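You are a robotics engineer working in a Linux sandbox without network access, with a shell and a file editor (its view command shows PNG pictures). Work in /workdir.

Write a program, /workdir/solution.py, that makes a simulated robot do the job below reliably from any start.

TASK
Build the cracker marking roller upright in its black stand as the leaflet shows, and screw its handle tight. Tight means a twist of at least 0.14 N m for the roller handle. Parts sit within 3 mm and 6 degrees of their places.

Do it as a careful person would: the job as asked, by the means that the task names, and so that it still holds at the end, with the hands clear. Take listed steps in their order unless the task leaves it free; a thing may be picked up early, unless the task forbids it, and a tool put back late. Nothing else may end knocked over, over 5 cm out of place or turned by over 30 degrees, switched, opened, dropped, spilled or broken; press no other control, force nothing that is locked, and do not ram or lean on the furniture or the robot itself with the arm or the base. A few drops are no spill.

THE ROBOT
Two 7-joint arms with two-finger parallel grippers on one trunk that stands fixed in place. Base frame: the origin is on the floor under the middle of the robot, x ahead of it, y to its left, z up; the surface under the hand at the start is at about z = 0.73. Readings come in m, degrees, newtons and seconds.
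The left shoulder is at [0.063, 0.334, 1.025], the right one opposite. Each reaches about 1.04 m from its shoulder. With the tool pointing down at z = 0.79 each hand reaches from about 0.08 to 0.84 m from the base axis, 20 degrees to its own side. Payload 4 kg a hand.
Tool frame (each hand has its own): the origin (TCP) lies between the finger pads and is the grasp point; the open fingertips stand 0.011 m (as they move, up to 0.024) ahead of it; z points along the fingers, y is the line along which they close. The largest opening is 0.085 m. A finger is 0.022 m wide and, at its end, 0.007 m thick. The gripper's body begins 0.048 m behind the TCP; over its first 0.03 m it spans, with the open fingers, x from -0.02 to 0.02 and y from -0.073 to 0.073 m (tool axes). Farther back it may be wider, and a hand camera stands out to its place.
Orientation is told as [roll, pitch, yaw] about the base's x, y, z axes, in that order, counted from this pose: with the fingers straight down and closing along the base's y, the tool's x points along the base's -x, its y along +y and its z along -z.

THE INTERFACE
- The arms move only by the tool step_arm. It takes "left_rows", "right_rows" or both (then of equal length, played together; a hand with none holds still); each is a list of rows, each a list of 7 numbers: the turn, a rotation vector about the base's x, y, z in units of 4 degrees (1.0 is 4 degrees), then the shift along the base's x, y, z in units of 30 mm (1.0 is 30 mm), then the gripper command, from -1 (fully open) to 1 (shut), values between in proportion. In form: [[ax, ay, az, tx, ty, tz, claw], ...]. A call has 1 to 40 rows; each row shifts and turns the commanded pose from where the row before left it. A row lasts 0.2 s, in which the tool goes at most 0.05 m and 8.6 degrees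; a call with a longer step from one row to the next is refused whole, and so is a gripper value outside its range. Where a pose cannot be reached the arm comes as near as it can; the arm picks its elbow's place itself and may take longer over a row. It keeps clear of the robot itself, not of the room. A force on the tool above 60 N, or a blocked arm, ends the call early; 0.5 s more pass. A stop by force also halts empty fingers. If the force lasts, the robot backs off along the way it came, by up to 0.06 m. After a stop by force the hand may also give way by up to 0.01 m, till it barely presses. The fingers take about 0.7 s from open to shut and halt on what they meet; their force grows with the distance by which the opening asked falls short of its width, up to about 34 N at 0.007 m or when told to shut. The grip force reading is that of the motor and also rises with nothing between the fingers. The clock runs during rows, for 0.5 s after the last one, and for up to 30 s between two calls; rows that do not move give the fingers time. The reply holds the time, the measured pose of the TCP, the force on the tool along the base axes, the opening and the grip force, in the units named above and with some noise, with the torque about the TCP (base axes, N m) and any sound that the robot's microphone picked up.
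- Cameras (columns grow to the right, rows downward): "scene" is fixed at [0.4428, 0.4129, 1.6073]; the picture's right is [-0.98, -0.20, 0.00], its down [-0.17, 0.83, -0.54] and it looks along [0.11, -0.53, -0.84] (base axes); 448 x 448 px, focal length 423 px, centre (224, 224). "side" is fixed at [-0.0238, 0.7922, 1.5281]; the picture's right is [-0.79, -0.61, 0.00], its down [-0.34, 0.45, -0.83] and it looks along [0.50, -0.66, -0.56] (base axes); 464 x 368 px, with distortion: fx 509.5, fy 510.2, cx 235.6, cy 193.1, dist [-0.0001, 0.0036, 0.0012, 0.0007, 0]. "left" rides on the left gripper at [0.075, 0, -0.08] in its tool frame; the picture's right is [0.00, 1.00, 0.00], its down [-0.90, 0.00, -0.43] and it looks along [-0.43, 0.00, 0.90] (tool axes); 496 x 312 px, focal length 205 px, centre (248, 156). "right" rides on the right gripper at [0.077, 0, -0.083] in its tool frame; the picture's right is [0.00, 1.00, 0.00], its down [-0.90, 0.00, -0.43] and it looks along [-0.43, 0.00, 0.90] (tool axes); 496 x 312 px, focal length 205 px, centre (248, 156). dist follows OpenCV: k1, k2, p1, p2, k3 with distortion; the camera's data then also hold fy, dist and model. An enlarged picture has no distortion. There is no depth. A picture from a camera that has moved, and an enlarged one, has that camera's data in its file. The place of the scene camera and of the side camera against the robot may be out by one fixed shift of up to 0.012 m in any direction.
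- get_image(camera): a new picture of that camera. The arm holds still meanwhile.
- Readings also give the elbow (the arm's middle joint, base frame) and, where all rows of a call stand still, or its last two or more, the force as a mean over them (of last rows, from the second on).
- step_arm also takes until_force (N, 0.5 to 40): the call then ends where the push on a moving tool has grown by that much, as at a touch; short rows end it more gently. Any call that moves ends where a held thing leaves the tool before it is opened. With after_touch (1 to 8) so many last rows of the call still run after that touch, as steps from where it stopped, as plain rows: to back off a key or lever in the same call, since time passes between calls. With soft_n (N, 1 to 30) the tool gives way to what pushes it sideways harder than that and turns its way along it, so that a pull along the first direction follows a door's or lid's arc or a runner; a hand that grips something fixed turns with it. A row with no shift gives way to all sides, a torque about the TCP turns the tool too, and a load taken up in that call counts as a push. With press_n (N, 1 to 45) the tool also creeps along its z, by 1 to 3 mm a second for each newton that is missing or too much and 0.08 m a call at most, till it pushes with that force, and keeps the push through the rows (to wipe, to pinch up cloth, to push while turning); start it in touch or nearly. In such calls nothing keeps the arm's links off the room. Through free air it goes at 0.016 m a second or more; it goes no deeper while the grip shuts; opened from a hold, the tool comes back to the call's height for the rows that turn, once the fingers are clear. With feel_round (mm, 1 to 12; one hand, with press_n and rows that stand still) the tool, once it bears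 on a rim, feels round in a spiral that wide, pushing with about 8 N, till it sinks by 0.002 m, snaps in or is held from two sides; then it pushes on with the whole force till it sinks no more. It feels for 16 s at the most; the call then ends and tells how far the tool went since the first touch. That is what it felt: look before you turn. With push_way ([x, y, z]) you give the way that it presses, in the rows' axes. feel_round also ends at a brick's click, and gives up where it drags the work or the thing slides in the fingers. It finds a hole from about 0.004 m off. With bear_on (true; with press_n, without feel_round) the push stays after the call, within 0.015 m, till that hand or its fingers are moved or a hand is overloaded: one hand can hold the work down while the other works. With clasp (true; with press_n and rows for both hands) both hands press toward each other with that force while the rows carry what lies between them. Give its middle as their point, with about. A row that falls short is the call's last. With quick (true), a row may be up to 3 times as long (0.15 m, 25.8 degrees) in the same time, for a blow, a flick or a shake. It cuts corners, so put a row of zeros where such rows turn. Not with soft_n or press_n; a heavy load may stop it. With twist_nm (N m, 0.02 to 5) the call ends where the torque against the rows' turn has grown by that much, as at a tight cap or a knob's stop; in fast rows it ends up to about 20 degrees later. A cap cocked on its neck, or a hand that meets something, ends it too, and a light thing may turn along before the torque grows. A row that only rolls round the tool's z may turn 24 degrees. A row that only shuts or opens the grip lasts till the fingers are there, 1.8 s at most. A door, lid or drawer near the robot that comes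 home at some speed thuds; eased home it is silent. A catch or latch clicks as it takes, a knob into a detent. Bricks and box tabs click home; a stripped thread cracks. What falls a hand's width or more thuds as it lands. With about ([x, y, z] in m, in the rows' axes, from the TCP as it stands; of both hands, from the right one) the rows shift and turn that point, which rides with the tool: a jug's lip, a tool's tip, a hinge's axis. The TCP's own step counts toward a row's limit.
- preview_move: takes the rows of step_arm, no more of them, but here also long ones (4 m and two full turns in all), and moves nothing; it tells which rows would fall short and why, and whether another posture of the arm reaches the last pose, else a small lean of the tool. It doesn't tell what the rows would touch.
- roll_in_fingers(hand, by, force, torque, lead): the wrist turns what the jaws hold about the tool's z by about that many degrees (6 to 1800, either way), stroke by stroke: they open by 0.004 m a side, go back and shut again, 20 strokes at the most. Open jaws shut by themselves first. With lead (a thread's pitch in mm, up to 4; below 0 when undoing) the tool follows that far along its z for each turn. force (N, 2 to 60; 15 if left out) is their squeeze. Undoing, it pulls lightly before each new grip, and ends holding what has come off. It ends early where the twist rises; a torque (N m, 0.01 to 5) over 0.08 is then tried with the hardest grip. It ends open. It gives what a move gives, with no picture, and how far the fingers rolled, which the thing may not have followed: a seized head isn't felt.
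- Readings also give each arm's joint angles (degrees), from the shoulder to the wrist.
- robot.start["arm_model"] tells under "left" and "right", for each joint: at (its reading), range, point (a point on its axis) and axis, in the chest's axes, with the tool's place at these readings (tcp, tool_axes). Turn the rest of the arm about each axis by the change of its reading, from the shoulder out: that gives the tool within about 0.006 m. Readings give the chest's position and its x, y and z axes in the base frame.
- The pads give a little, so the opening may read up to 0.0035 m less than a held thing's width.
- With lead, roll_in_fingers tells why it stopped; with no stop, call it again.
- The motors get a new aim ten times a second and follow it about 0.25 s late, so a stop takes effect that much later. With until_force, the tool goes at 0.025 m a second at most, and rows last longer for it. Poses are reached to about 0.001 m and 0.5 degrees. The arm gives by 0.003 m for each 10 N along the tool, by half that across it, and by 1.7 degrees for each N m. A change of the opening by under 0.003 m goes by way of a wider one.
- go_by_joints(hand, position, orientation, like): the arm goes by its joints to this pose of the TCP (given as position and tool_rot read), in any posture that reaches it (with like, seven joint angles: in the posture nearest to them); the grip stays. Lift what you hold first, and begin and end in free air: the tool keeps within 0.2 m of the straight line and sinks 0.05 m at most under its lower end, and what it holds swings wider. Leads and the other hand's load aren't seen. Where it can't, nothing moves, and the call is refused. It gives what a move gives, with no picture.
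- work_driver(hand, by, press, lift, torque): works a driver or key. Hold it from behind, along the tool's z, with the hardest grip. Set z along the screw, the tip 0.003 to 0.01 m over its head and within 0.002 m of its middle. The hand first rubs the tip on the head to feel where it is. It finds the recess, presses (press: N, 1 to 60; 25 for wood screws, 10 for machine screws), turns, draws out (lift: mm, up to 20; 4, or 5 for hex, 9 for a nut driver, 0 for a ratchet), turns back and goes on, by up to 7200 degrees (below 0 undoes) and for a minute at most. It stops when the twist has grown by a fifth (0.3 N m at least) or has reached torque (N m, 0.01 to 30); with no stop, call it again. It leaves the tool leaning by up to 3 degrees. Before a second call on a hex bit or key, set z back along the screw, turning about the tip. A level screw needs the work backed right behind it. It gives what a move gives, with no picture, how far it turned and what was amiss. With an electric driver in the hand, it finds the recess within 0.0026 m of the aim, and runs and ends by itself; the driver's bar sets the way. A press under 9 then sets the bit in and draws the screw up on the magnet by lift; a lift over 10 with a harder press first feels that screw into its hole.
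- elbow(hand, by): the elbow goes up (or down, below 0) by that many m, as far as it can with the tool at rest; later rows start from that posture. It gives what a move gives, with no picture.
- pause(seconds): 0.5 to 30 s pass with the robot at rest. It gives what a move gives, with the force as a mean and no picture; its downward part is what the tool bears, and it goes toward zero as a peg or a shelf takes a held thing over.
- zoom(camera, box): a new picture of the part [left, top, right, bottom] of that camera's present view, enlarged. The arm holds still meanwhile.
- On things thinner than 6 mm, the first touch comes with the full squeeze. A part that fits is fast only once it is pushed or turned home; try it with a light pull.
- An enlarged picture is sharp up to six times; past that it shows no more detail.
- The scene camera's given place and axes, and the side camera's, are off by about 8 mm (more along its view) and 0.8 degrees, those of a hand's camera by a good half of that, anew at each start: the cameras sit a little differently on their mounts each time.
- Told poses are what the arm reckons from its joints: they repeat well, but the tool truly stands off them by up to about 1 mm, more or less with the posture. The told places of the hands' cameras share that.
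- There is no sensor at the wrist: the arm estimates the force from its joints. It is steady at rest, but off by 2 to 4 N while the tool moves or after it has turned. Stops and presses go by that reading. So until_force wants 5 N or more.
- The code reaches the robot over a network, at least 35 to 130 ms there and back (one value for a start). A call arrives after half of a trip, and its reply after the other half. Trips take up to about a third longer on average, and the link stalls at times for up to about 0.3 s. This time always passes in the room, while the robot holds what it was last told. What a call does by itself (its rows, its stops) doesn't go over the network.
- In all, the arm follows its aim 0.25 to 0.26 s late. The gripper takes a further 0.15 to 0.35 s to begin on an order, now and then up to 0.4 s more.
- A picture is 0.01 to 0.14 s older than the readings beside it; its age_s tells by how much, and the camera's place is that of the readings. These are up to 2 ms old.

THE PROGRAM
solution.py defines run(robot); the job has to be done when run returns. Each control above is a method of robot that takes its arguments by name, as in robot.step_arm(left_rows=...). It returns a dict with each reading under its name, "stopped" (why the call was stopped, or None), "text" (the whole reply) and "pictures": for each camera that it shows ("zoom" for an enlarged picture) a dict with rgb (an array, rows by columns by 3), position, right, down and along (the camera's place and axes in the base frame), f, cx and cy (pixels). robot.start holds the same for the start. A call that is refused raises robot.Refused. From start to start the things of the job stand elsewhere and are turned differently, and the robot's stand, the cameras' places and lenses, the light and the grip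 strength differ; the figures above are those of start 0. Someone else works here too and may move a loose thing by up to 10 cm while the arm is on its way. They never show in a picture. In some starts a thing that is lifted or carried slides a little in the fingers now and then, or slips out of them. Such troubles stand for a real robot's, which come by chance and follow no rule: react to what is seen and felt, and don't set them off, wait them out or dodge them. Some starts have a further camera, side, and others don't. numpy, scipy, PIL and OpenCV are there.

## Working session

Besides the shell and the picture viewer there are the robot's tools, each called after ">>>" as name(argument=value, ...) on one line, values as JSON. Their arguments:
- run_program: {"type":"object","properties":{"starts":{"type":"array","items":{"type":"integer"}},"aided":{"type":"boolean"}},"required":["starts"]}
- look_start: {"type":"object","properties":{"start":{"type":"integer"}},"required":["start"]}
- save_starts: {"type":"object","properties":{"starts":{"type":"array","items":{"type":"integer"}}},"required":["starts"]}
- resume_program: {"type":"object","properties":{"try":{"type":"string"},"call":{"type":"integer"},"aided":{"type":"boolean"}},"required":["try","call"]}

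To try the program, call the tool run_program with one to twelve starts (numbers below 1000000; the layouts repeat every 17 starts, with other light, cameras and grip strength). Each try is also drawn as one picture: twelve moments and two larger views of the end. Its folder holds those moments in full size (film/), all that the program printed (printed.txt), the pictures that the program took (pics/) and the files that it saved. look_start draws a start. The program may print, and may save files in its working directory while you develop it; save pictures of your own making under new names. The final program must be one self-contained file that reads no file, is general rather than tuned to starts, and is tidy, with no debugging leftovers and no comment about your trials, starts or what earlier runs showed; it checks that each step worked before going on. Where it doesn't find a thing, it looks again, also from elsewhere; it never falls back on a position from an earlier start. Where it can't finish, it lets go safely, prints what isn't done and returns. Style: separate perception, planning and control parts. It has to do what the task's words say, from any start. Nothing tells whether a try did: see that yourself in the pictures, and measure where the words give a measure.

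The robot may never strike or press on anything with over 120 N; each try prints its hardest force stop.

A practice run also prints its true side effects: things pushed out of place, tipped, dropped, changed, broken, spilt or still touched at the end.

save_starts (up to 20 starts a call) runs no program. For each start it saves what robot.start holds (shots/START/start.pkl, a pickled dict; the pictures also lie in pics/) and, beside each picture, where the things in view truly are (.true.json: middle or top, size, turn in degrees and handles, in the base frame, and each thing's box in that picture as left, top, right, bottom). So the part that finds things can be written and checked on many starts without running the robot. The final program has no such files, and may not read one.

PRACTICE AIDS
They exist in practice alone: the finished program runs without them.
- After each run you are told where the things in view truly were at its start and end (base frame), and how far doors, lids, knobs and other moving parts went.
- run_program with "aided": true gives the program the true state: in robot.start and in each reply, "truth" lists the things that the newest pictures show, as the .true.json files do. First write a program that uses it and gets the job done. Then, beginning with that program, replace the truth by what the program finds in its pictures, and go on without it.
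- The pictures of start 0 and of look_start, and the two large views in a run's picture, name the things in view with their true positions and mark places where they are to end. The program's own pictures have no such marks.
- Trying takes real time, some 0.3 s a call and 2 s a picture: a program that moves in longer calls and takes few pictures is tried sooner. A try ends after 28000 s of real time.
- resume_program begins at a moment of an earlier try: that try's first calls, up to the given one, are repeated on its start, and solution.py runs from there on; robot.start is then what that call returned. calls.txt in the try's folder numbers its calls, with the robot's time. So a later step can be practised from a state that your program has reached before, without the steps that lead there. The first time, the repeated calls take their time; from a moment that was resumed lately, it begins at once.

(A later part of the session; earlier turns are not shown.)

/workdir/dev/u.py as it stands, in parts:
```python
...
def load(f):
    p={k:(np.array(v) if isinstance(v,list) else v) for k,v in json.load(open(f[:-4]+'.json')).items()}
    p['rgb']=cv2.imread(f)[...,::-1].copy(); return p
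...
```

```bash
cd /workdir; cat src/20_plan.py; cat src/30_control.py; cat /tmp/main.py; cat /tmp/stub.py
```

```text
# ======================================================================================
# Planning
# ======================================================================================

class ArmModel:
    """Kinematics of one arm, for many postures at once."""

    def __init__(self, start, hand):
        model = start["arm_model"][hand]
        chest = Pose(np.array(start["chest position"]), np.array(start["chest axes"]).T)
        self.reference = np.radians(model["at"])
        self.low, self.high = np.radians(model["range"]).T
        self.points = chest.apply(model["point"])
        self.axes = unit(np.array(model["axis"]) @ chest.R.T)
        tool_axes = Rotation.from_matrix(chest.R @ np.array(model["tool_axes"]).T).as_matrix()
        self.tool = Pose(chest.apply(model["tcp"]), tool_axes)

    def forward(self, joints):
        """The TCP's places and orientations, and each joint's point and axis."""
        joints = np.atleast_2d(joints)
        R, shift = np.tile(np.eye(3), (len(joints), 1, 1)), np.zeros((len(joints), 3))
        points, axes = [], []
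        for point, axis, angle in zip(self.points, self.axes, (joints - self.reference).T):
            points.append(R @ point + shift)
            axes.append(R @ axis)
            R = R @ turn(angle[:, None] * axis)
            shift = points[-1] - R @ point
        return R @ self.tool.p + shift, R @ self.tool.R, np.stack(points, 1), np.stack(axes, 1)

    def pose(self, joints):
        p, R, _, _ = self.forward(joints)
        return Pose(p[0], R[0])

    def solve(self, p, R, joints, rounds):
        """Least-motion steps toward the poses, as the robot takes them; also what is left over."""
        lever = 0.3
        for _ in range(rounds):
            now_p, now_R, points, axes = self.forward(joints)
            error = np.hstack([p - now_p, lever * turn_between(now_R, R)])
            rows = np.concatenate([np.cross(axes, now_p[:, None] - points), lever * axes], 2)
            normal = rows.transpose(0, 2, 1) @ rows + 1e-4 * np.eye(6)
            step = (rows @ np.linalg.solve(normal, error[..., None]))[..., 0]
            step /= np.maximum(1, np.abs(step).max(1, keepdims=True) / 0.4)
            joints = np.clip(joints + step, self.low, self.high)
        return joints, np.linalg.norm(error, axis=1)

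    def limit_margin(self, joints):
        return np.minimum(joints - self.low, self.high - joints).min(-1)


def hand_balls(opening):
    """Balls (x, y, z, radius) in the tool frame that fill the gripper, its camera and the wrist."""
    side, tip = opening / 2, fingertip_reach(opening)
    finger = [(x, side + 0.0035, tip - back, 0.0035)
              for x in (-0.0075, 0, 0.0075) for back in (0.0035, 0.011, 0.019, 0.027, 0.034)]
    finger += [(x, side + 0.008, tip - back, 0.006)
               for x in (-0.004, 0.004) for back in (0.012, 0.022, 0.032)]
    finger += [(0, side + 0.010, tip - 0.046, 0.014), (0, side + 0.022, tip - 0.052, 0.013),
               (0, side / 2 + 0.042, tip / 2 - 0.064, 0.015), (0, 0.060, -0.078, 0.016),
               (0.008, side / 2 + 0.010, tip / 2 - 0.062, 0.012),
               (-0.008, side / 2 + 0.010, tip / 2 - 0.062, 0.012),
               (0, 0.010, -0.066, 0.020), (0, 0.026, -0.088, 0.022),
               (-0.044, 0.008, -0.092, 0.014), (-0.044, 0.008, -0.112, 0.014),
               (0.058, 0.020, -0.172, 0.032)]
    middle = [(0, 0, -0.125, 0.040), (0, 0, -0.165, 0.050), (0, 0, -0.21, 0.052),
              (0, 0, -0.26, 0.056), (0.052, 0, -0.110, 0.012), (0.082, 0, -0.099, 0.023)]
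    return np.vstack([finger, np.array(finger) * [1, -1, 1, 1], middle])


def thing_balls(kind, pose):
    """Balls that fill a part at this pose."""
    radius, _, half_length = HALF_SIZE[kind]
    if kind in DISCS:
        angles = np.linspace(0, 2 * np.pi, 10, endpoint=False)
        ring = radius - half_length
        balls = [(ring * np.cos(a), ring * np.sin(a), 0, half_length) for a in angles]
    else:
        balls = [(0, 0, z, 0.015) for z in np.linspace(-0.018, 0.018, 4)]
    if kind == "axle":
        balls += [(0, 0, half_length + z, 0.007) for z in np.linspace(0.01, ROD_LENGTH, 12)]
    balls = np.array(balls)
    return np.c_[pose.apply(balls[:, :3]), balls[:, 3]]


def place_balls(balls, p, R):
    """Tool-frame balls at many tool poses: an array of poses by balls by 4."""
    centres = balls[:, :3] @ R.transpose(0, 2, 1) + p[:, None]
    return np.concatenate([centres, np.broadcast_to(balls[:, 3:], (len(p), len(balls), 1))], 2)


class Obstacles:
    """Boxes and cylinders, with the distance of balls from the nearest of them."""

    def __init__(self):
        self.solids = []

    def add(self, pose, half, is_round=False):
        self.solids.append((pose, np.asarray(half, float), is_round))

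    def add_between(self, low, high):
        self.add(Pose((np.array(low) + high) / 2), (np.array(high) - low) / 2)

    def add_thing(self, thing):
        self.add(thing.pose, thing.half, thing.kind in DISCS)
        if thing.kind == "axle":
            middle = thing.pose @ Pose((thing.half[2] + ROD_LENGTH / 2) * EZ)
            self.add(middle, (ROD_RADIUS, ROD_RADIUS, ROD_LENGTH / 2), True)

    def clearance(self, balls):
        nearest = np.full(balls.shape[:-1], 1.0)
        for pose, half, is_round in self.solids:
            local = np.abs(pose.local(balls[..., :3]))
            if is_round:
                over = np.stack([np.hypot(local[..., 0], local[..., 1]) - half[0],
                                 local[..., 2] - half[2]], -1)
            else:
                over = local - half
            distance = np.linalg.norm(np.maximum(over, 0), axis=-1) + np.minimum(over.max(-1), 0)
            nearest = np.minimum(nearest, distance)
        return (nearest - balls[..., 3]).min(-1)


def room_obstacles(scene):
    """The fixed furniture, placed by the board that lies on it, and the robot's own frame."""
    room = Obstacles()
    if scene.board is None:
        room.add_between((-1, -2, 0), (2, 2, 0.88))
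        room.add_between((0.66, -2, 0), (2, 2, 1.0))
        nearest_x, farthest_x, y = 0.36, 0.60, -0.05
    else:
        nearest_x = farthest_x = scene.board.pose.p[0]
        y = scene.board.pose.p[1] + 0.01
    room.add_between((-1, -2, 1.25), (farthest_x - 0.05, y - 0.43, 2))     # shelf on the right
    room.add_between((-1, -2, 1.07), (farthest_x - 0.15, y - 0.54, 1.3))   # its brackets
    room.add_between((-1, -2, 0), (2, y - 0.64, 2))                        # wall on the right
    room.add_between((nearest_x + 0.35, -2, 1.43), (2, 2, 2))              # shelves ahead
    room.add_between((nearest_x + 0.57, -2, 0), (2, 2, 2))                 # wall ahead
    room.add_between((-0.3, -0.5, 0), (0.17, 0.5, 0.75))                   # the arms' plinth
    room.add_between((-0.2, -0.06, 0), (0.0, 0.06, 2))                     # the mast
    room.add_between((-0.2, -0.16, 1.55), (0.08, 0.16, 2))                 # the head
    return room


def table_obstacles(scene, without=None, with_rod=True):
    """Everything that stands or lies on the table."""
    things = Obstacles()
    for thing in scene.loose:
        if thing is not without:
            things.add_thing(thing)
    if scene.leaflet is not None:
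        slant = LEAFLET_HEIGHT / np.cos(LEAFLET_LEAN)
        face = scene.leaflet @ Pose(np.zeros(3), turn(LEAFLET_LEAN * EY))
        things.add(face @ Pose(np.array([0.05, 0, slant / 2])),
                   (0.05, LEAFLET_WIDTH / 2 + 0.015, slant / 2 + 0.005))
    if scene.stand is not None:
        things.add_thing(scene.stand)
        if scene.stack_height is not None and with_rod:
            radius = HALF_SIZE["guide ring"][0]
            things.add(Pose(scene.shoulder), (ROD_RADIUS, ROD_RADIUS, ROD_LENGTH + 0.002), True)
            things.add(Pose(scene.shoulder), (radius, radius, scene.stack_height), True)
    return things


def surface_obstacles(scene):
    surfaces = Obstacles()
    surfaces.add_between((-1, -2, 0), (2, 2, TABLE_Z))
    if scene.board is not None:
        surfaces.add_thing(scene.board)
    return surfaces


@dataclass
class Stroke:
    """Straight moves of one hand: a route by the joints ends at the first of the poses."""
    poses: list
    cost: float = 0.0
    hold: Pose = None         # the part's pose in the tool frame, where the stroke grasps one
    joints: np.ndarray = None
    hand: str = None

    def samples(self, count=4):
        poses = [self.poses[0]]
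        for start, end in zip(self.poses, self.poses[1:]):
            poses += [start.toward(end, (k + 1) / count) for k in range(count)]
        return np.array([pose.p for pose in poses]), np.array([pose.R for pose in poses])


class Planner:
    """Chooses postures for strokes and finds routes between postures that touch nothing."""

    ARM_MARGIN = 0.015
    ROUTE_MARGIN = 0.012
    STROKE_MARGIN = 0.003

    def __init__(self, start, scene):
        self.arms = {hand: ArmModel(start, hand) for hand in HANDS}
        self.scene = scene
        self.random = np.random.default_rng(0)

    def _link_balls(self, points):
        shoulder, elbow, wrist = points[:, 1], points[:, 3], points[:, 5]
        centres = [shoulder + share * (elbow - shoulder) for share in (0.3, 0.5, 0.7, 0.85, 1)]
        centres += [elbow + share * (wrist - elbow) for share in (0.2, 0.4, 0.6, 0.8, 1)]
        return np.concatenate([np.stack(centres, 1), np.full((len(points), 10, 1), 0.064)], 2)

    def _other_arm(self, hand, postures):
        other = HANDS[1 - HANDS.index(hand)]
        p, R, points, _ = self.arms[other].forward(postures[other])
        hand_part = np.array([(0.02, 0, z, 0.085) for z in (-0.04, -0.12, -0.2)])
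        return np.vstack([self._link_balls(points)[0], place_balls(hand_part, p, R)[0]])

    def _arm_clearance(self, hand, joints, postures):
        """Distance of the links from the room, the table's things, the other arm and the base."""
        arm = self.arms[hand]
        p, R, points, _ = arm.forward(joints)
        links = self._link_balls(points)
        hand_part = place_balls(np.array([(0.02, 0, z, 0.08) for z in (-0.04, -0.12, -0.2)]), p, R)
        solids = Obstacles()
        solids.solids = table_obstacles(self.scene).solids + surface_obstacles(self.scene).solids
        room = room_obstacles(self.scene)
        own_base = Obstacles()
        own_base.add(Pose(arm.points[0]), (0.07, 0.07, 0.19), True)
        outer = np.concatenate([links[:, 6:], hand_part], 1)
        whole = np.concatenate([links, hand_part], 1)
        other = self._other_arm(hand, postures)
        between = (np.linalg.norm(whole[:, :, None, :3] - other[:, :3], axis=-1)
                   - whole[:, :, None, 3] - other[:, 3]).min((1, 2))
        return np.minimum.reduce([solids.clearance(links), room.clearance(links), between - 0.01,
                                  room.clearance(place_balls(hand_balls(0.06), p, R)),
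                                  own_base.clearance(outer)])

    def _seeds(self, hand, p, R):
        """Rough elbow-up postures for each pose: several elbow swings, each with either wrist flip."""
        arm = self.arms[hand]
        reach = p - 0.31 * R[:, :, 2] - arm.points[1]
        sense = np.sign(arm.axes[0][2])
        bearing = np.arctan2(reach[:, 1], reach[:, 0])
        seeds = []
        for elbow_swing in (-0.9, -0.45, 0, 0.45, 0.9):
            for roll, bend in ((0, 1.0), (1.5, 1.0), (-1.5, 1.0), (0, -0.7)):
                joints = np.tile([0, 0.7, elbow_swing, 1.5, roll, bend, 0], (len(p), 1))
                joints[:, 0] = sense * bearing + 0.6 * elbow_swing
                _, seed_R, _, axes = arm.forward(joints)
                twist = np.einsum("ni,ni->n", turn_between(seed_R, R), axes[:, 6])
                joints[:, 6] = np.clip(twist, -2.8, 2.8)
                seeds.append(joints)
        return np.stack(seeds, 1)

    def rank(self, hand, strokes, postures, opening, things, load=None, limit=40):
        """The strokes that this hand can make, best first, each with the posture to begin in."""
        arm = self.arms[hand]
        if not strokes:
            return []
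        p, R = (np.array(part) for part in zip(*(stroke.samples() for stroke in strokes)))
        steps = p.shape[1]
        balls = hand_balls(opening) if load is None else np.vstack([hand_balls(opening), load])
        gaps = things.clearance(place_balls(balls, p.reshape(-1, 3), R.reshape(-1, 3, 3)))
        gaps = gaps.reshape(-1, steps).min(1)
        wrist_reach = np.linalg.norm(p - 0.31 * R[..., 2] - arm.points[1], axis=-1)
        costs = np.array([stroke.cost for stroke in strokes]) + 60 * np.maximum(0, 0.02 - gaps)
        usable = np.flatnonzero((gaps > self.STROKE_MARGIN) & (wrist_reach.max(1) < 0.735)
                                & (wrist_reach.min(1) > 0.25))
        usable = usable[np.argsort(costs[usable], kind="stable")][:limit]
        if not len(usable):
            return []

        seeds = self._seeds(hand, p[usable, 0], R[usable, 0])
        seeds = np.concatenate([seeds, np.tile(postures[hand], (len(usable), 1, 1))], 1)
        index = np.repeat(usable, seeds.shape[1])
        first, error = arm.solve(p[index, 0], R[index, 0], seeds.reshape(-1, 7), 25)
        sane = (error < 1e-3) & (first[:, 1] > -0.2) & (np.abs(first[:, [0, 2]]).max(1) < 2.0)
        index, first = index[sane], first[sane]
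        joints, extra = first, np.zeros(len(first))
        for step in range(steps):
            if not len(index):
                return []
            moved, error = arm.solve(p[index, step], R[index, step], joints, 5)
            margin = arm.limit_margin(moved)
            room = self._arm_clearance(hand, moved, postures)
            extra = np.maximum(extra, 4 * np.maximum(0, 25 * DEG - margin)
                               + 12 * np.maximum(0, 0.06 - room)
                               + 1.5 * np.maximum(0, 0.4 - np.abs(moved[:, 5])))
            good = ((error < 1e-3) & (margin > 5 * DEG) & (room > self.ARM_MARGIN)
                    & (np.abs(moved - joints).max(1) < 0.6))
            index, first, joints, extra = index[good], first[good], moved[good], extra[good]
        total = (costs[index] + extra + 0.2 * np.abs(first - postures[hand]).max(1)
                 + 0.15 * np.abs(first[:, 2]) + 0.1 * np.abs(first[:, 4]))
        ranked, taken = [], set()
        for k in np.argsort(total):
            if index[k] not in taken:
                taken.add(index[k])
                stroke = strokes[index[k]]
                ranked.append(Stroke(stroke.poses, total[k], stroke.hold, first[k], hand))
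        return ranked

    def route(self, hand, goal, postures, opening, load=None):
        """Postures to pass on the way to the goal, each reached straight by the joints, or None."""
        arm, start = self.arms[hand], postures[hand]
        balls = hand_balls(opening) if load is None else np.vstack([hand_balls(opening), load])
        things = table_obstacles(self.scene)
        things.solids += surface_obstacles(self.scene).solids

        def spare(joints):
            p, R, _, _ = arm.forward(joints)
            return np.minimum(things.clearance(place_balls(balls, p, R)) - self.ROUTE_MARGIN,
                              self._arm_clearance(hand, joints, postures) - self.ARM_MARGIN)

        ends = np.array([start, goal])
        allowed = np.minimum(spare(ends), 0) - 1e-4

        def is_free(a, b):
            joints = np.linspace(a, b, 3 + int(np.abs(b - a).max() / 0.025))
            from_ends = np.abs(joints[:, None] - ends).max(-1)
            needed = (allowed + 0.08 * from_ends).min(1).clip(None, 0.015)
            return bool(np.all(spare(joints) >= needed))

        if is_free(start, goal):
            return [goal]
        raised = [self._raised(hand, joints) for joints in ends]
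        for between in ([raised[0]], [raised[1]], raised):
            path = [start, *between, goal]
            if all(is_free(a, b) for a, b in zip(path, path[1:])):
                return path[1:]
        return self._search(arm, start, goal, raised, spare, is_free)

    def _raised(self, hand, joints):
        pose = self.arms[hand].pose(joints)
        high = np.r_[pose.p[:2], max(pose.p[2] + 0.04, 1.03)]
        return self.arms[hand].solve(high[None], pose.R[None], joints[None], 12)[0][0]

    def _search(self, arm, start, goal, raised, spare, is_free):
        """Grow a tree of free straight moves from each end until they can be joined."""
        shares = self.random.uniform(0, 1, (400, 1))
        samples = raised[0] + shares * (raised[1] - raised[0]) + self.random.normal(0, 0.35, (400, 7))
        samples = samples[(arm.limit_margin(samples) > 8 * DEG) & (spare(samples) > 0.02)]
        length = np.abs(samples - start).max(1) + np.abs(samples - goal).max(1)
        trees = [[start]], [[goal]]
        for joints in [*raised, *samples[np.argsort(length)][:50]]:
            branches = []
            for tree in trees:
                near = sorted(tree, key=lambda path: (len(path), np.abs(path[-1] - joints).max()))
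                branches.append(next((path for path in near[:4] if is_free(path[-1], joints)), None))
            if all(branch is not None for branch in branches):
                return [*branches[0][1:], joints, *branches[1][::-1]]
            for tree, branch in zip(trees, branches):
                if branch is not None:
                    tree.append([*branch, joints])
        return None

    def legs(self, hand, start, goal):
        """Split a straight joint move into legs along which the tool itself goes nearly straight."""
        p = self.arms[hand].forward(np.linspace(start, goal, 15))[0]
        along = unit(p[-1] - p[0])
        bulge = np.linalg.norm(np.cross(p - p[0], along), axis=1).max()
        sag = min(p[0, 2], p[-1, 2]) - p[:, 2].min()
        if bulge < 0.12 and sag < 0.03:
            return [goal]
        middle = (start + goal) / 2
        return self.legs(hand, start, middle) + self.legs(hand, middle, goal)


# ======================================================================================
# Control
# ======================================================================================

class Hand:
    """One arm with its gripper and camera: the robot's calls in metres and radians."""

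    ROW_SHIFT, ROW_TURN, ROW_SECONDS, MAX_ROWS = 0.03, 4 * DEG, 0.2, 40

    def __init__(self, robot, name, readings):
        self.robot, self.name, self.readings = robot, name, readings
        self.claw = -1.0
        self.aim = self.pose
        self.camera = HandCamera(robot.start["pictures"][name], self.pose)
        self.held = None    # the part in the fingers, posed in the tool frame

    def _reading(self, what):
        return np.array(self.readings[f"{self.name}_{what}"], float)

    @property
    def pose(self):
        R = Rotation.from_euler("xyz", self._reading("tool_rot"), degrees=True).as_matrix()
        return Pose(self._reading("position"), R @ FINGERS_DOWN)

    @property
    def joints(self):
        return np.radians(self._reading("joint angles"))

    @property
    def opening(self):
        return float(self._reading("width"))

    @property
    def force(self):
        return self._reading("wrist_force")

    @property
    def torque(self):
        return self._reading("torque")

    def _call(self, control, **arguments):
        reply = getattr(self.robot, control)(**arguments)
        self.readings.update(reply)
        return reply["stopped"]

    def _play(self, rows, **options):
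        """Play rows of (turn, shift); gives why they were stopped, or None."""
        rows = [[*map(float, rotation / self.ROW_TURN), *map(float, shift / self.ROW_SHIFT), self.claw]
                for rotation, shift in rows]
        for first in range(0, len(rows), self.MAX_ROWS):
            part = {f"{self.name}_rows": rows[first:first + self.MAX_ROWS]}
            stopped = self._call("step_arm", **part, **options)
            if stopped:
                self.aim = self.pose
                return stopped
        return None

    def move(self, goal, speed=0.10, settle=2, **options):
        """Go straight to a pose; gives why the move was stopped, or None."""
        distance, angle = self.aim.gap(goal)
        count = int(np.ceil(max(distance / (speed * self.ROW_SECONDS), angle / (5 * DEG), 1)))
        row = turn_between(self.aim.R, goal.R) / count, (goal.p - self.aim.p) / count
        self.aim = goal
        return self._play([row] * count + [(np.zeros(3), np.zeros(3))] * settle, **options)

    def feel(self, goal, force=7.0, speed=0.025):
        """Go straight toward a pose until something is touched; gives why it stopped, or None."""
        return self.move(goal, speed, settle=1, until_force=force)

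    def rest(self, rows=3):
        self._play([(np.zeros(3), np.zeros(3))] * rows)

    def set_opening(self, opening):
        self.claw = float(np.clip(1 - 2 * opening / MAX_OPENING, -1, 1))
        self.rest(2)

    def go_by_joints(self, goal, joints):
        """Go to a pose in the posture nearest to these joints; gives why it stopped, or None."""
        angles = Rotation.from_matrix(goal.R @ FINGERS_DOWN).as_euler("xyz", degrees=True)
        try:
            stopped = self._call("go_by_joints", hand=self.name, position=goal.p.tolist(),
                                 orientation=angles.tolist(), like=np.degrees(joints).tolist())
        except self.robot.Refused as refusal:
            return f"refused: {refusal}"
        self.aim = self.pose if stopped else goal
        return stopped

    def look(self, box=None):
        """A picture of the whole view, or of the part [left, top, right, bottom] enlarged."""
        if box is None:
            raw = self.robot.get_image(camera=self.name)["pictures"][self.name]
        else:
            raw = self.robot.zoom(camera=self.name, box=[int(v) for v in box])["pictures"]["zoom"]
        return self.camera.picture(raw, self.opening)


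import time,pickle
def run(robot):
    scene=Scene(); pl=Planner(robot.start,scene); rd=dict(robot.start)
    H={h:Hand(robot,h,rd) for h in HANDS}
    post=lambda:{h:H[h].joints for h in HANDS}
    def goto(h,strokes):
        t=time.time()
        rk=pl.rank(h,strokes,post(),0.085,Obstacles())
        for s in rk[:3]:
            r=pl.route(h,s.joints,post(),0.085)
            if r is None: print('no route'); continue
            t=time.time()-t; t0=rd['t']
            for q in r:
                for l in pl.legs(h,H[h].joints,q):
                    st=H[h].go_by_joints(pl.arms[h].pose(l),l)
                    if st: print('STOP',st)
            0 and print(h,len(rk),len(r),'plan %.1f'%t,'dt %.1f'%(rd['t']-t0),np.degrees(s.joints).round(),np.degrees(H[h].joints-s.joints).round(),s.poses[0].p.round(2)); return
        print('FAIL',h,len(rk))
    def station(x,y,z,l0): 
        out=[]
        for dy in (0,0.03,-0.03):
          for lean in (l0,l0+4,l0-4):
            R=hand_rotation(np.pi,lean*DEG)
            out.append(Stroke([Pose(np.array([x,y+dy,z])-R@[0.076,0,-0.081],R)],abs(dy)*10+abs(lean-l0)*0.05))
        return out
    for h,x,y,l in [('right',0.53,-0.28,25),('right',0.37,-0.28,9),('left',0.53,0.13,25),('left',0.37,0.13,9)]:
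        goto(h,station(x,y,1.16,l)); H[h].rest(2)
        H[h].look([83,0,413,207])
        if l==9: H[h].look([135,180,361,290])
class HandCamera:
    def __init__(s,*a): pass
    def picture(s,raw,o): return raw
```

```bash
cd /workdir; cat dev/xl.py dev/u.py dev/mont.py; head -c 5000 /tmp/o.txt
```

```text
import numpy as np, cv2, pickle
from scipy.spatial.transform import Rotation as Rot
R0=np.diag([-1.,1.,-1.])
def rpy(a): return Rot.from_euler('xyz',a,degrees=True).as_matrix()@R0
def ori(yaw=0,tilt=0):
    # tilt>0: camera side up
    return Rot.from_euler('z',yaw,degrees=True).as_matrix()@Rot.from_euler('y',tilt,degrees=True).as_matrix()@R0
class X:
    def __init__(s,robot):
        s.r=robot; s.st=dict(robot.start); s.g={'left':-1,'right':-1}; s.log=[]
    def call(s,name,**k):
        r=getattr(s.r,name)(**k); s.st.update({a:b for a,b in r.items()}); return r
    def pose(s,h): return np.array(s.st[h+'_position'],float), rpy(s.st[h+'_tool_rot'])
    def rows(s,h,p,R,v=0.04,w=7.0,g=None):
        p0,Rc=s.pose(h)
        if R is None: R=Rc
        d=np.array(p)-p0; rv=np.degrees(Rot.from_matrix(R@Rc.T).as_rotvec())
        n=int(max(1,np.ceil(np.linalg.norm(d)/v),np.ceil(np.linalg.norm(rv)/w)))
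        if g is not None: s.g[h]=g
        return [[*map(float,rv/n/4),*map(float,d/n/0.03),float(s.g[h])]]*n
    def go(s,h,p,R=None,v=0.04,w=7.0,g=None,**k):
        rows=s.rows(h,p,R,v,w,g)
        while rows:
            r=s.call('step_arm',**{h+'_rows':rows[:40]},**k); rows=rows[40:]
            if r['stopped']: print('STOP',r['stopped']); break
        q,Rc=s.pose(h)
        print(h,'at',q,s.st[h+'_tool_rot'],'err',np.round((q-p)*1000,1),'F',s.st[h+'_wrist_force'],'w',s.st[h+'_width'],'J',s.st[h+'_joint angles'])
        return r
    def grip(s,h,g,n=5):
        s.g[h]=g; r=s.call('step_arm',**{h+'_rows':[[0,0,0,0,0,0,g]]*n})
        print(h,'grip',g,'w',s.st[h+'_width'],s.st[h+'_gripper_force'],'F',s.st[h+'_wrist_force']); return r
    def img(s,c): return s.call('get_image',camera=c)['pictures'][c]
    def zoom_at(s,c,P,half,pic=None):
        pic=pic or s.img(c)
        u,v=proj(pic,P); d=(np.array(P)-pic['position'])@pic['along']; H,W=pic['rgb'].shape[:2]
        hy=half*pic['f']/d; hx=hy*W/H
        b=[max(0,u-hx),max(0,v-hy),min(W,u+hx),min(H,v+hy)]
        return s.call('zoom',camera=c,box=[int(round(x)) for x in b])['pictures']['zoom']
def proj(pic,P):
    d=np.array(P)-pic['position']; z=d@pic['along']
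    return np.stack([pic['cx']+pic['f']*(d@pic['right'])/z, pic['cy']+pic['f']*(d@pic['down'])/z],-1)
import json,cv2,numpy as np
def load(f):
    p={k:(np.array(v) if isinstance(v,list) else v) for k,v in json.load(open(f[:-4]+'.json')).items()}
    p['rgb']=cv2.imread(f)[...,::-1].copy(); return p
def ray(p,u,v): 
    d=p['along']+p['right']*(u-p['cx'])/p['f']+p['down']*(v-p['cy'])/p['f']; return d/np.linalg.norm(d)
def hit(p,u,v,ax,val):
    d=ray(p,u,v); return p['position']+d*(val-p['position'][ax])/d[ax]
def tri(*obs):
    A=np.zeros((3,3));b=np.zeros(3)
    for p,u,v in obs:
        d=ray(p,u,v);M=np.eye(3)-np.outer(d,d);A+=M;b+=M@p['position']
    return np.linalg.solve(A,b)
import sys,cv2,numpy as np
# mont.py out cols scale files...
out,cols,sc=sys.argv[1],int(sys.argv[2]),float(sys.argv[3]); fs=sys.argv[4:]
ims=[cv2.imread(f) for f in fs]
ims=[cv2.resize(i,None,fx=sc,fy=sc,interpolation=cv2.INTER_AREA if sc<1 else cv2.INTER_CUBIC) for i in ims]
H=max(i.shape[0] for i in ims);W=max(i.shape[1] for i in ims)
rows=(len(ims)+cols-1)//cols
g=np.zeros((rows*H,cols*W,3),np.uint8)
for k,(i,f) in enumerate(zip(ims,fs)):
    r,c=divmod(k,cols); g[r*H:r*H+i.shape[0],c*W:c*W+i.shape[1]]=i
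    cv2.putText(g,f.split('/')[-1][:-4],(c*W+3,r*H+12),0,0.4,(0,255,255),1)
cv2.imwrite(out,g)
START 0 {'scene': ((448, 448, 3), [0.44, 0.41, 1.61], 423.0), 'right': ((312, 496, 3), [0.38, -0.29, 1.17], 204.9), 'left': ((312, 496, 3), [0.3, 0.04, 1.12], 204.9), 'side': ((368, 464, 3), [-0.02, 0.79, 1.53], 509.5)} [0.3735, 0.0426, 1.0379] [0.4598, -0.2894, 1.0867] [0.0, 0.0, 0.0] [0.0, 0.0, 0.0] [-0.0002, -0.0001, 1.0247]
    roller stand [0.656, -0.075, 0.76] [0.11, 0.11, 0.04] -19.0 0 [0.74, 0.78]
    roller axle [0.48, -0.07, 0.752] [0.024, 0.024, 0.2] 98.0 90 [0.74, 0.764]
    guide ring [0.712, -0.344, 0.745] [0.058, 0.058, 0.01] 115.0 0 [0.74, 0.75]
    short spacer [0.457, 0.109, 0.746] [0.034, 0.034, 0.012] -84.0 0 [0.74, 0.752]
    marking wheel [0.573, 0.042, 0.746] [0.054, 0.054, 0.012] -163.0 0 [0.74, 0.752]
    long spacer [0.44, -0.279, 0.751] [0.034, 0.034, 0.022] -31.0 0 [0.74, 0.762]
    marking wheel [0.648, -0.235, 0.746] [0.054, 0.054, 0.012] -126.0 0 [0.74, 0.752]
    long spacer [0.714, 0.138, 0.751] [0.034, 0.034, 0.022] 122.0 0 [0.74, 0.762]
    marking wheel [0.421, 0.19, 0.746] [0.054, 0.054, 0.012] 28.0 0 [0.74, 0.752]
    short spacer [0.603, -0.359, 0.746] [0.034, 0.034, 0.012] 144.0 0 [0.74, 0.752]
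    guide ring [0.545, 0.135, 0.745] [0.058, 0.058, 0.01] 120.0 0 [0.74, 0.75]
    roller handle [0.802, -0.09, 0.742] [0.024, 0.024, 0.06] 41.0 90 [0.73, 0.754]
    grey prep board [0.58, -0.06, 0.735] [0.72, 0.32, 0.01] -90.0 0 [0.73, 0.74]
START 1 {'scene': ((448, 448, 3), [0.72, -0.55, 1.62], 468.9), 'right': ((312, 496, 3), [0.38, -0.39, 1.14], 204.9), 'left': ((312, 496, 3), [0.3, -0.02, 1.13], 204.9), 'side': ((368, 464, 3), [0.07, 0.59, 1.05], 509.5)} [0.3755, -0.0218, 1.046] [0.4529, -0.3896, 1.0575] [0.0, 0.0, 0.0] [0.0, 0.0, 0.1] [-0.0001, 0.0001, 1.0248]
    roller stand [0.563, -0.112, 0.76] [0.11, 0.11, 0.04] 99.0 0 [0.74, 0.78]
    roller axle [0.38, -0.12, 0.752] [0.024, 0.024, 0.2] 99.0 90 [0.74, 0.764]
    guide ring [0.346, -0.386, 0.745] [0.058, 0.058, 0.01] -71.0 0 [0.74, 0.75]
    short spacer [0.353, 0.027, 0.746] [0.034, 0.034, 0.012] -141.0 0 [0.74, 0.752]
    marking wheel [0.431, 0.13, 0.746] [0.054, 0.054, 0.012] 124.0 0 [0.74, 0.752]
    long spacer [0.525, -0.294, 0.751] [0.034, 0.034, 0.022] 82.0 0 [0.74, 0.762]
    marking wheel [0.536, -0.368, 0.746] [0.054, 0.054, 0.012] 142.0 0 [0.74, 0.752]
    long spacer [0.452, -0.058, 0.751] [0.034, 0.034, 0.022] -114.0 0 [0.74, 0.762]
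    marking wheel [0.53, 0.069, 0.746] [0.054, 0.054, 0.012] 71.0 0 [0.74, 0.752]
    short spacer [0.54, -0.457, 0.746] [0.034, 0.034, 0.012] -15.0 0 [0.74, 0.752]
    guide ring [0.624, 0.131, 0.745] [0.058, 0.058, 0.01] -31.0 0 [0.74, 0.75]
    roller handle [0.386, -0.253, 0.77] [0.024, 0.024, 0.06] -13.0 0 [0.74, 0.8]
    grey prep board [0.48, -0.11, 0.735] [0.72, 0.32, 0.01] -90.0 0 [0.73, 0.74]
START 2 {'scene': ((448, 448, 3), [0.37, 1.34, 1.78], 615.4), 'right': ((312, 496, 3), [0.45, -0.4, 1.09], 204.9), 'left': ((312, 496, 3), [0.46, 0.08, 1.09], 204.9), 'side': ((368, 464, 3), [-0.11, 0.42, 1.39], 486.1)} [0.5367, 0.0844, 1.0097] [0.5306, -0.3988, 1.0048] [0.0, 0.0, 0.0] [0.0, 0.0, 0.1] [0.0, -0.0002, 1.0248]
    roller stand [0.464, 0.01, 0.76] [0.11, 0.11, 0.04] -91.0 0 [0.74, 0.78]
    roller axle [0.378, -0.069, 0.752] [0.024, 0.024, 0.2] 88.0 90 [0.74, 0.764]
    guide ring [0.453, -0.304, 0.745] [0.058, 0.058, 0.01] -46.0 0 [0.74, 0.75]
    short spacer [0.515, 0.126, 0.746] [0.034, 0.034, 0.012] 10.0 0 [0.74, 0.752]
    marking wheel [0.327, 0.169, 0.746] [0.054, 0.054, 0.012] 28.0 0 [0.74, 0.752]
    long spacer [0.54, -0.383, 0.751] [0.034, 0.034, 0.022] -72.0 0 [0.74, 0.762]
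    marking wheel [0.641, -0.359, 0.744] [0.054, 0.054, 0.012] -115.0 28 [0.721, 0.766]
    long spacer [0.65, -0.234, 0.746] [0.034, 0.034, 0.022] 166.0 23 [0.728, 0.764]
    marking wheel [0.634, 0.012, 0.746] [0.054, 0.054, 0.012] -145.0 0 [0.74, 0.752]
    short spacer [0.469, -0.423, 0.744] [0.034, 0.034, 0.012] -169.0 38 [0.727, 0.762]
    guide ring [0.349, 0.279, 0.745] [0.058, 0.058, 0.01] -151.0 0 [0.74, 0.75]
    roller handle [0.507, -0.231, 0.77] [0.024, 0.024, 0.06] 165.0 0 [0.74, 0.8]
    grey prep board [0.478, -0.059, 0.735] [0.72, 0.32, 0.01] -90.0 0 [0.73, 0.74]
    red cloth [0.69, -0.564, 0.735] {'name': 'red cloth', 'centre': [0.69, -0.564, 0.735], 'corners': [[0.558, -0.516, 0.731], [0.567, -0.664, 0.731], [0.818, -0.639, 0.731], [0.803, -0.461, 0.738]], 'top_z': 0.759, 'own_corners': [[0.825, -0.493, 0.731], [0.818, -0.639, 0.731], [0.567, -0.664, 0.731], [0.56, -0.528, 0.731]], 'lies_open': 0.56, 'box': [202, 107, 308, 148]} None None None
    spice jar [0.37, -0.523, 1.34] [0.043, 0.043, 0.1] 168.0 0 [1.29, 1.39]
    leaflet [0.827, -0.138, 0.863] [0.42, 0.193, 0.265] -80.0 0 [0.73, 0.995]
START 3 {'scene': ((448, 448, 3), [0.17, 1.31, 1.76], 615.4), 'right': ((312, 496, 3), [0.34, -0.19, 1.16], 204.9), 'left': ((312, 496, 3), [0.35, 0.16, 1.16], 204.9), 'side': ((368, 464, 3), [0.32, 0.69, 1.38], 422.7)} [0.43, 0.164, 1.0791] [0.4178, -0.1912, 1.0805] [0
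```

View /workdir/start0/pics/000_scene.png

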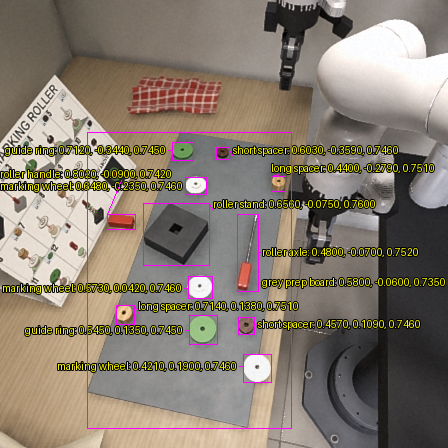

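```bash
cd /workdir; ls runs/011_start19/pics runs/006_start1/pics runs/007_start1/pics runs/003_start0/pics runs/008_start0/pics; cat runs/011_start19/pics/*1_zoom.json | head -50; python3 dev/mont.py /tmp/m.png 3 1 runs/011_start19/pics/*zoom.png
```

```text
runs/003_start0/pics:
000_left.json
000_left.png
000_right.json
000_right.png
000_scene.json
000_scene.png
000_side.json
000_side.png
004_right.json
004_right.png
005_zoom.json
005_zoom.png
006_zoom.json
006_zoom.png
007_zoom.json
007_zoom.png
009_right.json
009_right.png
010_zoom.json
010_zoom.png
011_zoom.json
011_zoom.png
012_zoom.json
012_zoom.png
014_right.json
014_right.png
015_zoom.json
015_zoom.png
019_left.json
019_left.png
020_zoom.json
020_zoom.png
021_scene.json
021_scene.png
022_zoom.json
022_zoom.png

runs/006_start1/pics:
021_zoom.json
021_zoom.png
030_left.json
030_left.png
031_zoom.json
031_zoom.png
035_left.json
035_left.png
038_left.json
038_left.png
049_left.json
049_left.png
050_zoom.json
050_zoom.png
054_left.json
054_left.png
057_left.json
057_left.png
067_left.json
067_left.png
068_zoom.json
068_zoom.png
072_left.json
072_left.png
076_left.json
076_left.png
086_left.json
086_left.png
087_zoom.json
087_zoom.png
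092_left.json
092_left.png

runs/007_start1/pics:
108_right.json
108_right.png
109_zoom.json
109_zoom.png
123_right.json
123_right.png
124_zoom.json
124_zoom.png
139_right.json
139_right.png
140_zoom.json
140_zoom.png
143_right.json
143_right.png
157_right.json
157_right.png
158_zoom.json
158_zoom.png
172_right.json
172_right.png
173_zoom.json
173_zoom.png
176_right.json
176_right.png
189_right.json
189_right.png
190_zoom.json
190_zoom.png
192_right.json
192_right.png

runs/008_start0/pics:
000_left.json
000_left.png
000_right.json
000_right.png
000_scene.json
000_scene.png
000_side.json
000_side.png
008_left.json
008_left.png
010_left.json
010_left.png
012_left.json
012_left.png
014_left.json
014_left.png
015_zoom.json
015_zoom.png
016_zoom.json
016_zoom.png
017_zoom.json
017_zoom.png
018_zoom.json
018_zoom.png

runs/011_start19/pics:
000_left.json
000_left.png
000_right.json
000_right.png
000_scene.json
000_scene.png
000_side.json
000_side.png
004_zoom.json
004_zoom.png
007_zoom.json
007_zoom.png
008_zoom.json
008_zoom.png
012_zoom.json
012_zoom.png
015_zoom.json
015_zoom.png
016_zoom.json
016_zoom.pngcat: 'runs/011_start19/pics/*1_zoom.json': No such file or directory
```

View /tmp/m.png

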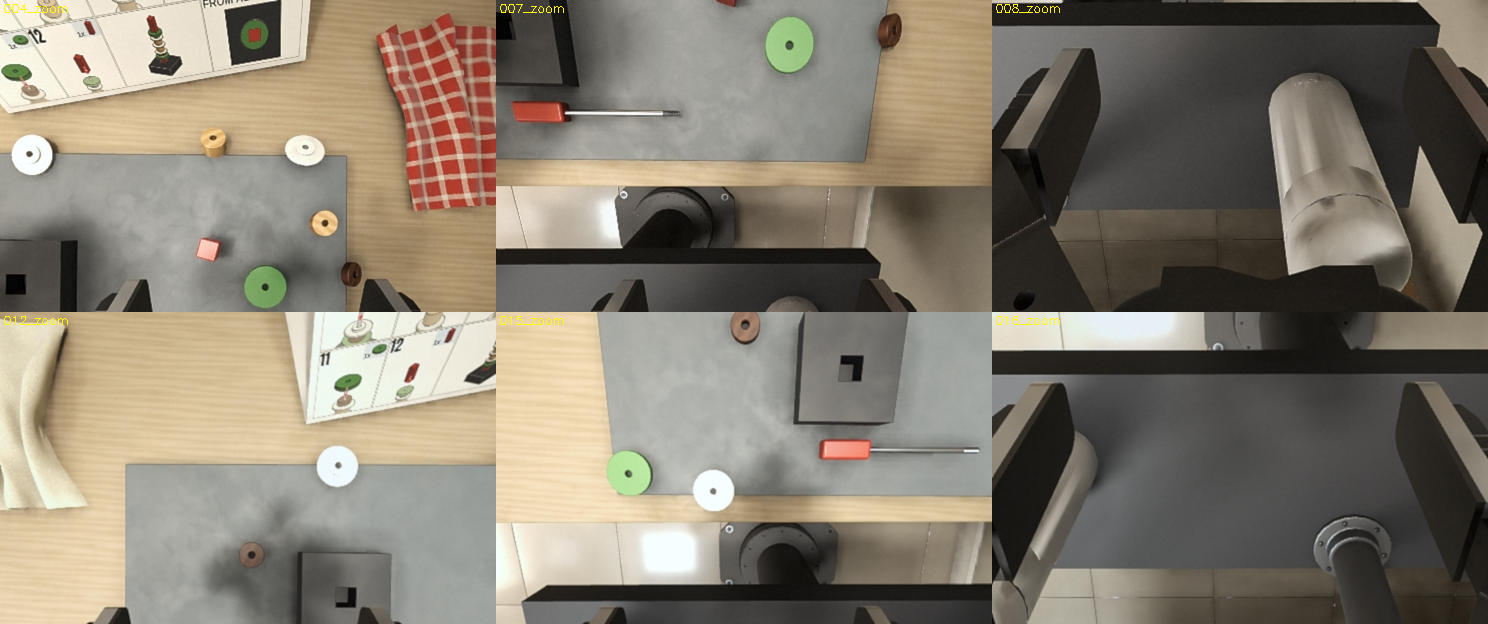

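```bash
cd /workdir; cat runs/011_start19/pics/004_zoom.json; echo; cat runs/011_start19/pics/000_left.json; echo; cat runs/011_start19/calls.txt | cut -c1-200; ls runs/011_start19; python3 -c "
import pickle
s=pickle.load(open('shots/2/start.pkl','rb')); print(s.keys()); print({k:(v if k!='rgb' else v.shape) for k,v in s['pictures']['left'].items()})"
```

```text
{"position": [0.5313, -0.2796, 1.1615], "right": [-0.0039, -1.0, 0.0029], "down": [-1.0, 0.0039, 0.0067], "along": [-0.0067, -0.0029, -1.0], "f": 307.9, "cx": 248.0, "cy": 234.5, "age_s": 0.016}
{"position": [0.3806, 0.047, 1.0931], "right": [-0.0001, 1.0, -0.0009], "down": [0.9031, 0.0004, 0.4294], "along": [0.4294, -0.0008, -0.9031], "f": 204.9, "cx": 248.0, "cy": 156.0, "age_s": 0.045}
1 8.0 s go_by_joints
2 9.0 s step_arm
3 9.0 s zoom
4 11.3 s go_by_joints
5 12.3 s step_arm
6 12.3 s zoom
7 12.4 s zoom
8 22.1 s go_by_joints
9 23.1 s step_arm
10 23.1 s zoom
11 24.9 s go_by_joints
12 25.9 s step_arm
13 25.9 s zoom
14 26.0 s zoom
calls.txt
film
film.png
pics
printed.txt
solution.py
dict_keys(['stopped', 'text', 't', 'left_position', 'left_tool_rot', 'left_wrist_force', 'left_torque', 'left_width', 'left_gripper_force', 'left_joint angles', 'left_elbow', 'right_position', 'right_tool_rot', 'right_wrist_force', 'right_torque', 'right_width', 'right_gripper_force', 'right_joint angles', 'right_elbow', 'chest position', 'chest axes', 'pictures', 'arm_model'])
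{'position': array([0.4601, 0.0844, 1.0926]), 'right': array([-1.7e-03,  1.0e+00, -8.0e-04]), 'down': array([0.9032, 0.0019, 0.4292]), 'along': array([ 4.292e-01,  1.000e-04, -9.032e-01]), 'f': 204.9, 'cx': 248.0, 'cy': 156.0, 'age_s': 0.023, 'rgb': (312, 496, 3)}
```

```bash
cd /workdir; cat runs/007_start1/solution.py; tail -5 runs/007_start1/calls.txt; tail -22 runs/007_start1/printed.txt | cut -c1-260
```

```text
import sys,os; sys.path.insert(0,'/workdir/dev')
from xl import *
def tr(x,name,near,c):
    r=x.call('get_image',camera=c)
    for t in r['truth']:
        if (name in t['name'] and np.linalg.norm(np.array(t['centre'])-near)<0.05) or 'axle' in t['name']: print('   TRUTH',t['name'],t['centre'],t['yaw'],t['tilt'],'exp',np.round(near,4))
    return r['pictures'][c]
def ztip(w): return 0.024-0.9*0.0571*(1-np.cos(np.arcsin((w/2-0.0046)/0.0571)))
def G(w): return 1-2*w/0.085
def run(robot):
    x=X(robot); h='left'; top=0.806+0.046
    A=np.array([0.563,-0.112,0])
    x.go('left',[0.45,0.35,1.0],ori(120))
    h='right'
    x.go(h,[0.45,-0.3,1.02],ori(120))
    x.go(h,[0.45,-0.3,1.02],ori(240))
    for name,c,D,T,yaw,th,e in [('long',(0.525,-0.294),.034,.022,240,47,(0.0015,0)),('long',(0.452,-0.058),.034,.022,240,47,(0,0.002)),('wheel',(0.536,-0.368),.054,.012,240,47,(0.002,0)),('short',(0.54,-0.457),.034,.012,200,47,(0.0025,0)),('ring',(0.346,-0.386),.058,.010,180,10,(0,0.0025))]:
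        R=ori(yaw,th); u=R.T@[0,0,1]
        inh=np.array([-0.011 if th>30 else 0,0,ztip(D)])+u*(T/2-(0.0015 if th>30 else 0.0035))
        C=np.array([*c,0.74+T/2]); off=R@inh
        x.go(h,C-off+[0,0,0.24],R,g=G(D+0.02))
        x.go(h,C-off+[0,0,0.02],R)
        x.go(h,C-off,R,v=0.007)
        x.grip(h,1,5)
        x.go(h,C-off+[0,0,0.23],R)
        for f in (1,0):
            E=np.array([*e,0])*f
            x.go(h,A+E+[0,0,0.946+T/2+0.006]-off,R)
            pic=tr(x,name,A+[0,0,0.946+T/2+0.006],h)
            if f: x.zoom_at(h,A+[0,0,0.95],0.02,pic)
            r=x.go(h,A+E+[0,0,0.946-0.008]-off,R,v=0.004,until_force=6)
            if not r['stopped']: break
        x.go(h,A+[0,0,top+T/2+0.002]-off,R,v=0.005,until_force=6)
        x.grip(h,G(D+0.02),5)
        top+=T
        p,_=x.pose(h)
        x.go(h,p-R[:,2]*0.06,R)
        p,_=x.pose(h)
        x.go(h,[p[0],p[1],1.0],R)
    R=ori(257)
    x.go(h,[0.386,-0.253,1.0],R,g=G(0.05))
    x.go(h,[0.386,-0.253,0.795],R)
    x.grip(h,1,5)
    x.go(h,[0.386,-0.253,1.01],R)
    x.go(h,A+[0,0,1.01],R)
    pic=tr(x,'handle',A+[0,0,0.985],h)
    x.zoom_at(h,A+[0,0,0.96],0.04,pic)
    x.go(h,A+[0,0,0.985],R,v=0.003,until_force=5)
    pic=tr(x,'handle',A+[0,0,0.975],h)
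    print(x.st['text'])
154 247.8 s step_arm
155 248.0 s get_image
156 248.2 s zoom
157 249.2 s step_arm
158 249.3 s get_image
right at [ 0.5596 -0.1094  0.9702] [0.0, 9.8, -179.7] err [-0.1  0.1 14.9] F [-0.9, -1.0, 0.5] w 0.0 J [170.5, -41.0, 119.0, 83.9, -135.4, -70.6, 123.9]
right at [ 0.5601 -0.1123  0.9741] [-0.1, 9.8, 179.7] err [ 0.4 -0.3 -0.2] F [-0.8, -0.7, -0.4] w 0.0 J [170.0, -40.7, 118.7, 83.7, -135.6, -71.1, 123.9]
   TRUTH roller axle [0.563, -0.112, 0.846] -81.0 0 exp [ 0.563 -0.112  0.957]
STOP stopped in row 4 (right hand): the force on the tool changed by as much as was asked; the commanded pose now lies on the row's line, as far along as the tool got
right at [ 0.5598 -0.1123  0.9699] [-0.1, 10.2, 179.7] err [ 0.1 -0.3 14.6] F [0.5, 0.1, 0.9] w 0.0 J [169.7, -41.0, 118.3, 84.6, -134.8, -70.3, 123.0]
STOP stopped in row 3 (right hand): the force on the tool changed by as much as was asked; the commanded pose now lies on the row's line, as far along as the tool got
right at [ 0.5602 -0.1122  0.97  ] [-0.1, 10.2, 179.7] err [ 0.5 -0.2 25.7] F [0.1, -1.1, 0.8] w 0.0 J [169.6, -41.2, 117.8, 84.6, -134.4, -70.6, 122.8]
right grip -0.8352941176470587 w 0.078 0.0 F [0.2, -1.5, -0.1]
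right at [ 0.5491 -0.1125  1.0293] [0.2, 9.8, -179.7] err [-0.4 -0.5  1. ] F [0.2, -0.6, 0.2] w 0.078 J [169.1, -37.5, 115.0, 79.0, -138.3, -78.4, 126.5]
right at [ 0.5488 -0.1117  0.9994] [-0.1, 10.1, 179.7] err [-0.3  0.8 -0.6] F [0.1, -0.6, 0.6] w 0.078 J [168.9, -38.6, 116.2, 83.2, -136.8, -73.7, 123.8]
STOP stopped in row 9 (right hand): the arm was blocked (upper arm on something outside); the commanded pose is now the measured one
right at [ 0.4526 -0.1945  1.0018] [2.2, 4.4, -134.0] err [66.6 58.5  1.8] F [0.2, 0.3, 0.6] w 0.05 J [143.8, -42.6, 86.8, 101.2, -133.7, -80.5, 161.7]
STOP stopped in row 2 (right hand): the arm was blocked; the commanded pose is now the measured one
right at [ 0.4461 -0.1993  0.9881] [4.2, 3.5, -130.4] err [ 60.1  53.7 193.1] F [0.3, -1.1, -0.3] w 0.05 J [143.9, -40.3, 89.6, 104.3, -133.8, -77.1, 164.9]
right grip 1 w 0.0 22.0 F [-0.1, -1.6, 0.1]
STOP stopped in row 3 (right hand): the arm was blocked (upper arm on something outside); the commanded pose is now the measured one
right at [ 0.4353 -0.2037  1.001 ] [5.4, 2.9, -124.6] err [49.3 49.3 -9. ] F [0.0, -0.8, -0.5] w 0.0 J [141.8, -39.2, 86.1, 105.1, -134.4, -78.8, 169.9]
right at [ 0.5245 -0.1384  1.0073] [1.6, 0.6, -109.4] err [-38.5 -26.4  -2.7] F [0.1, -0.9, 0.4] w 0.0 J [167.8, -71.5, 63.6, 80.0, -103.8, -117.5, 175.4]
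   TRUTH roller axle [0.563, -0.112, 0.846] -81.0 0 exp [ 0.563 -0.112  0.985]
right at [ 0.5257 -0.1361  1.005 ] [1.8, 0.5, -109.5] err [-37.3 -24.1  20. ] F [-0.3, -0.1, -0.9] w 0.0 J [168.1, -71.6, 64.1, 79.8, -103.5, -117.3, 175.4]
   TRUTH roller axle [0.563, -0.112, 0.846] -81.0 0 exp [ 0.563 -0.112  0.975]
taken
```

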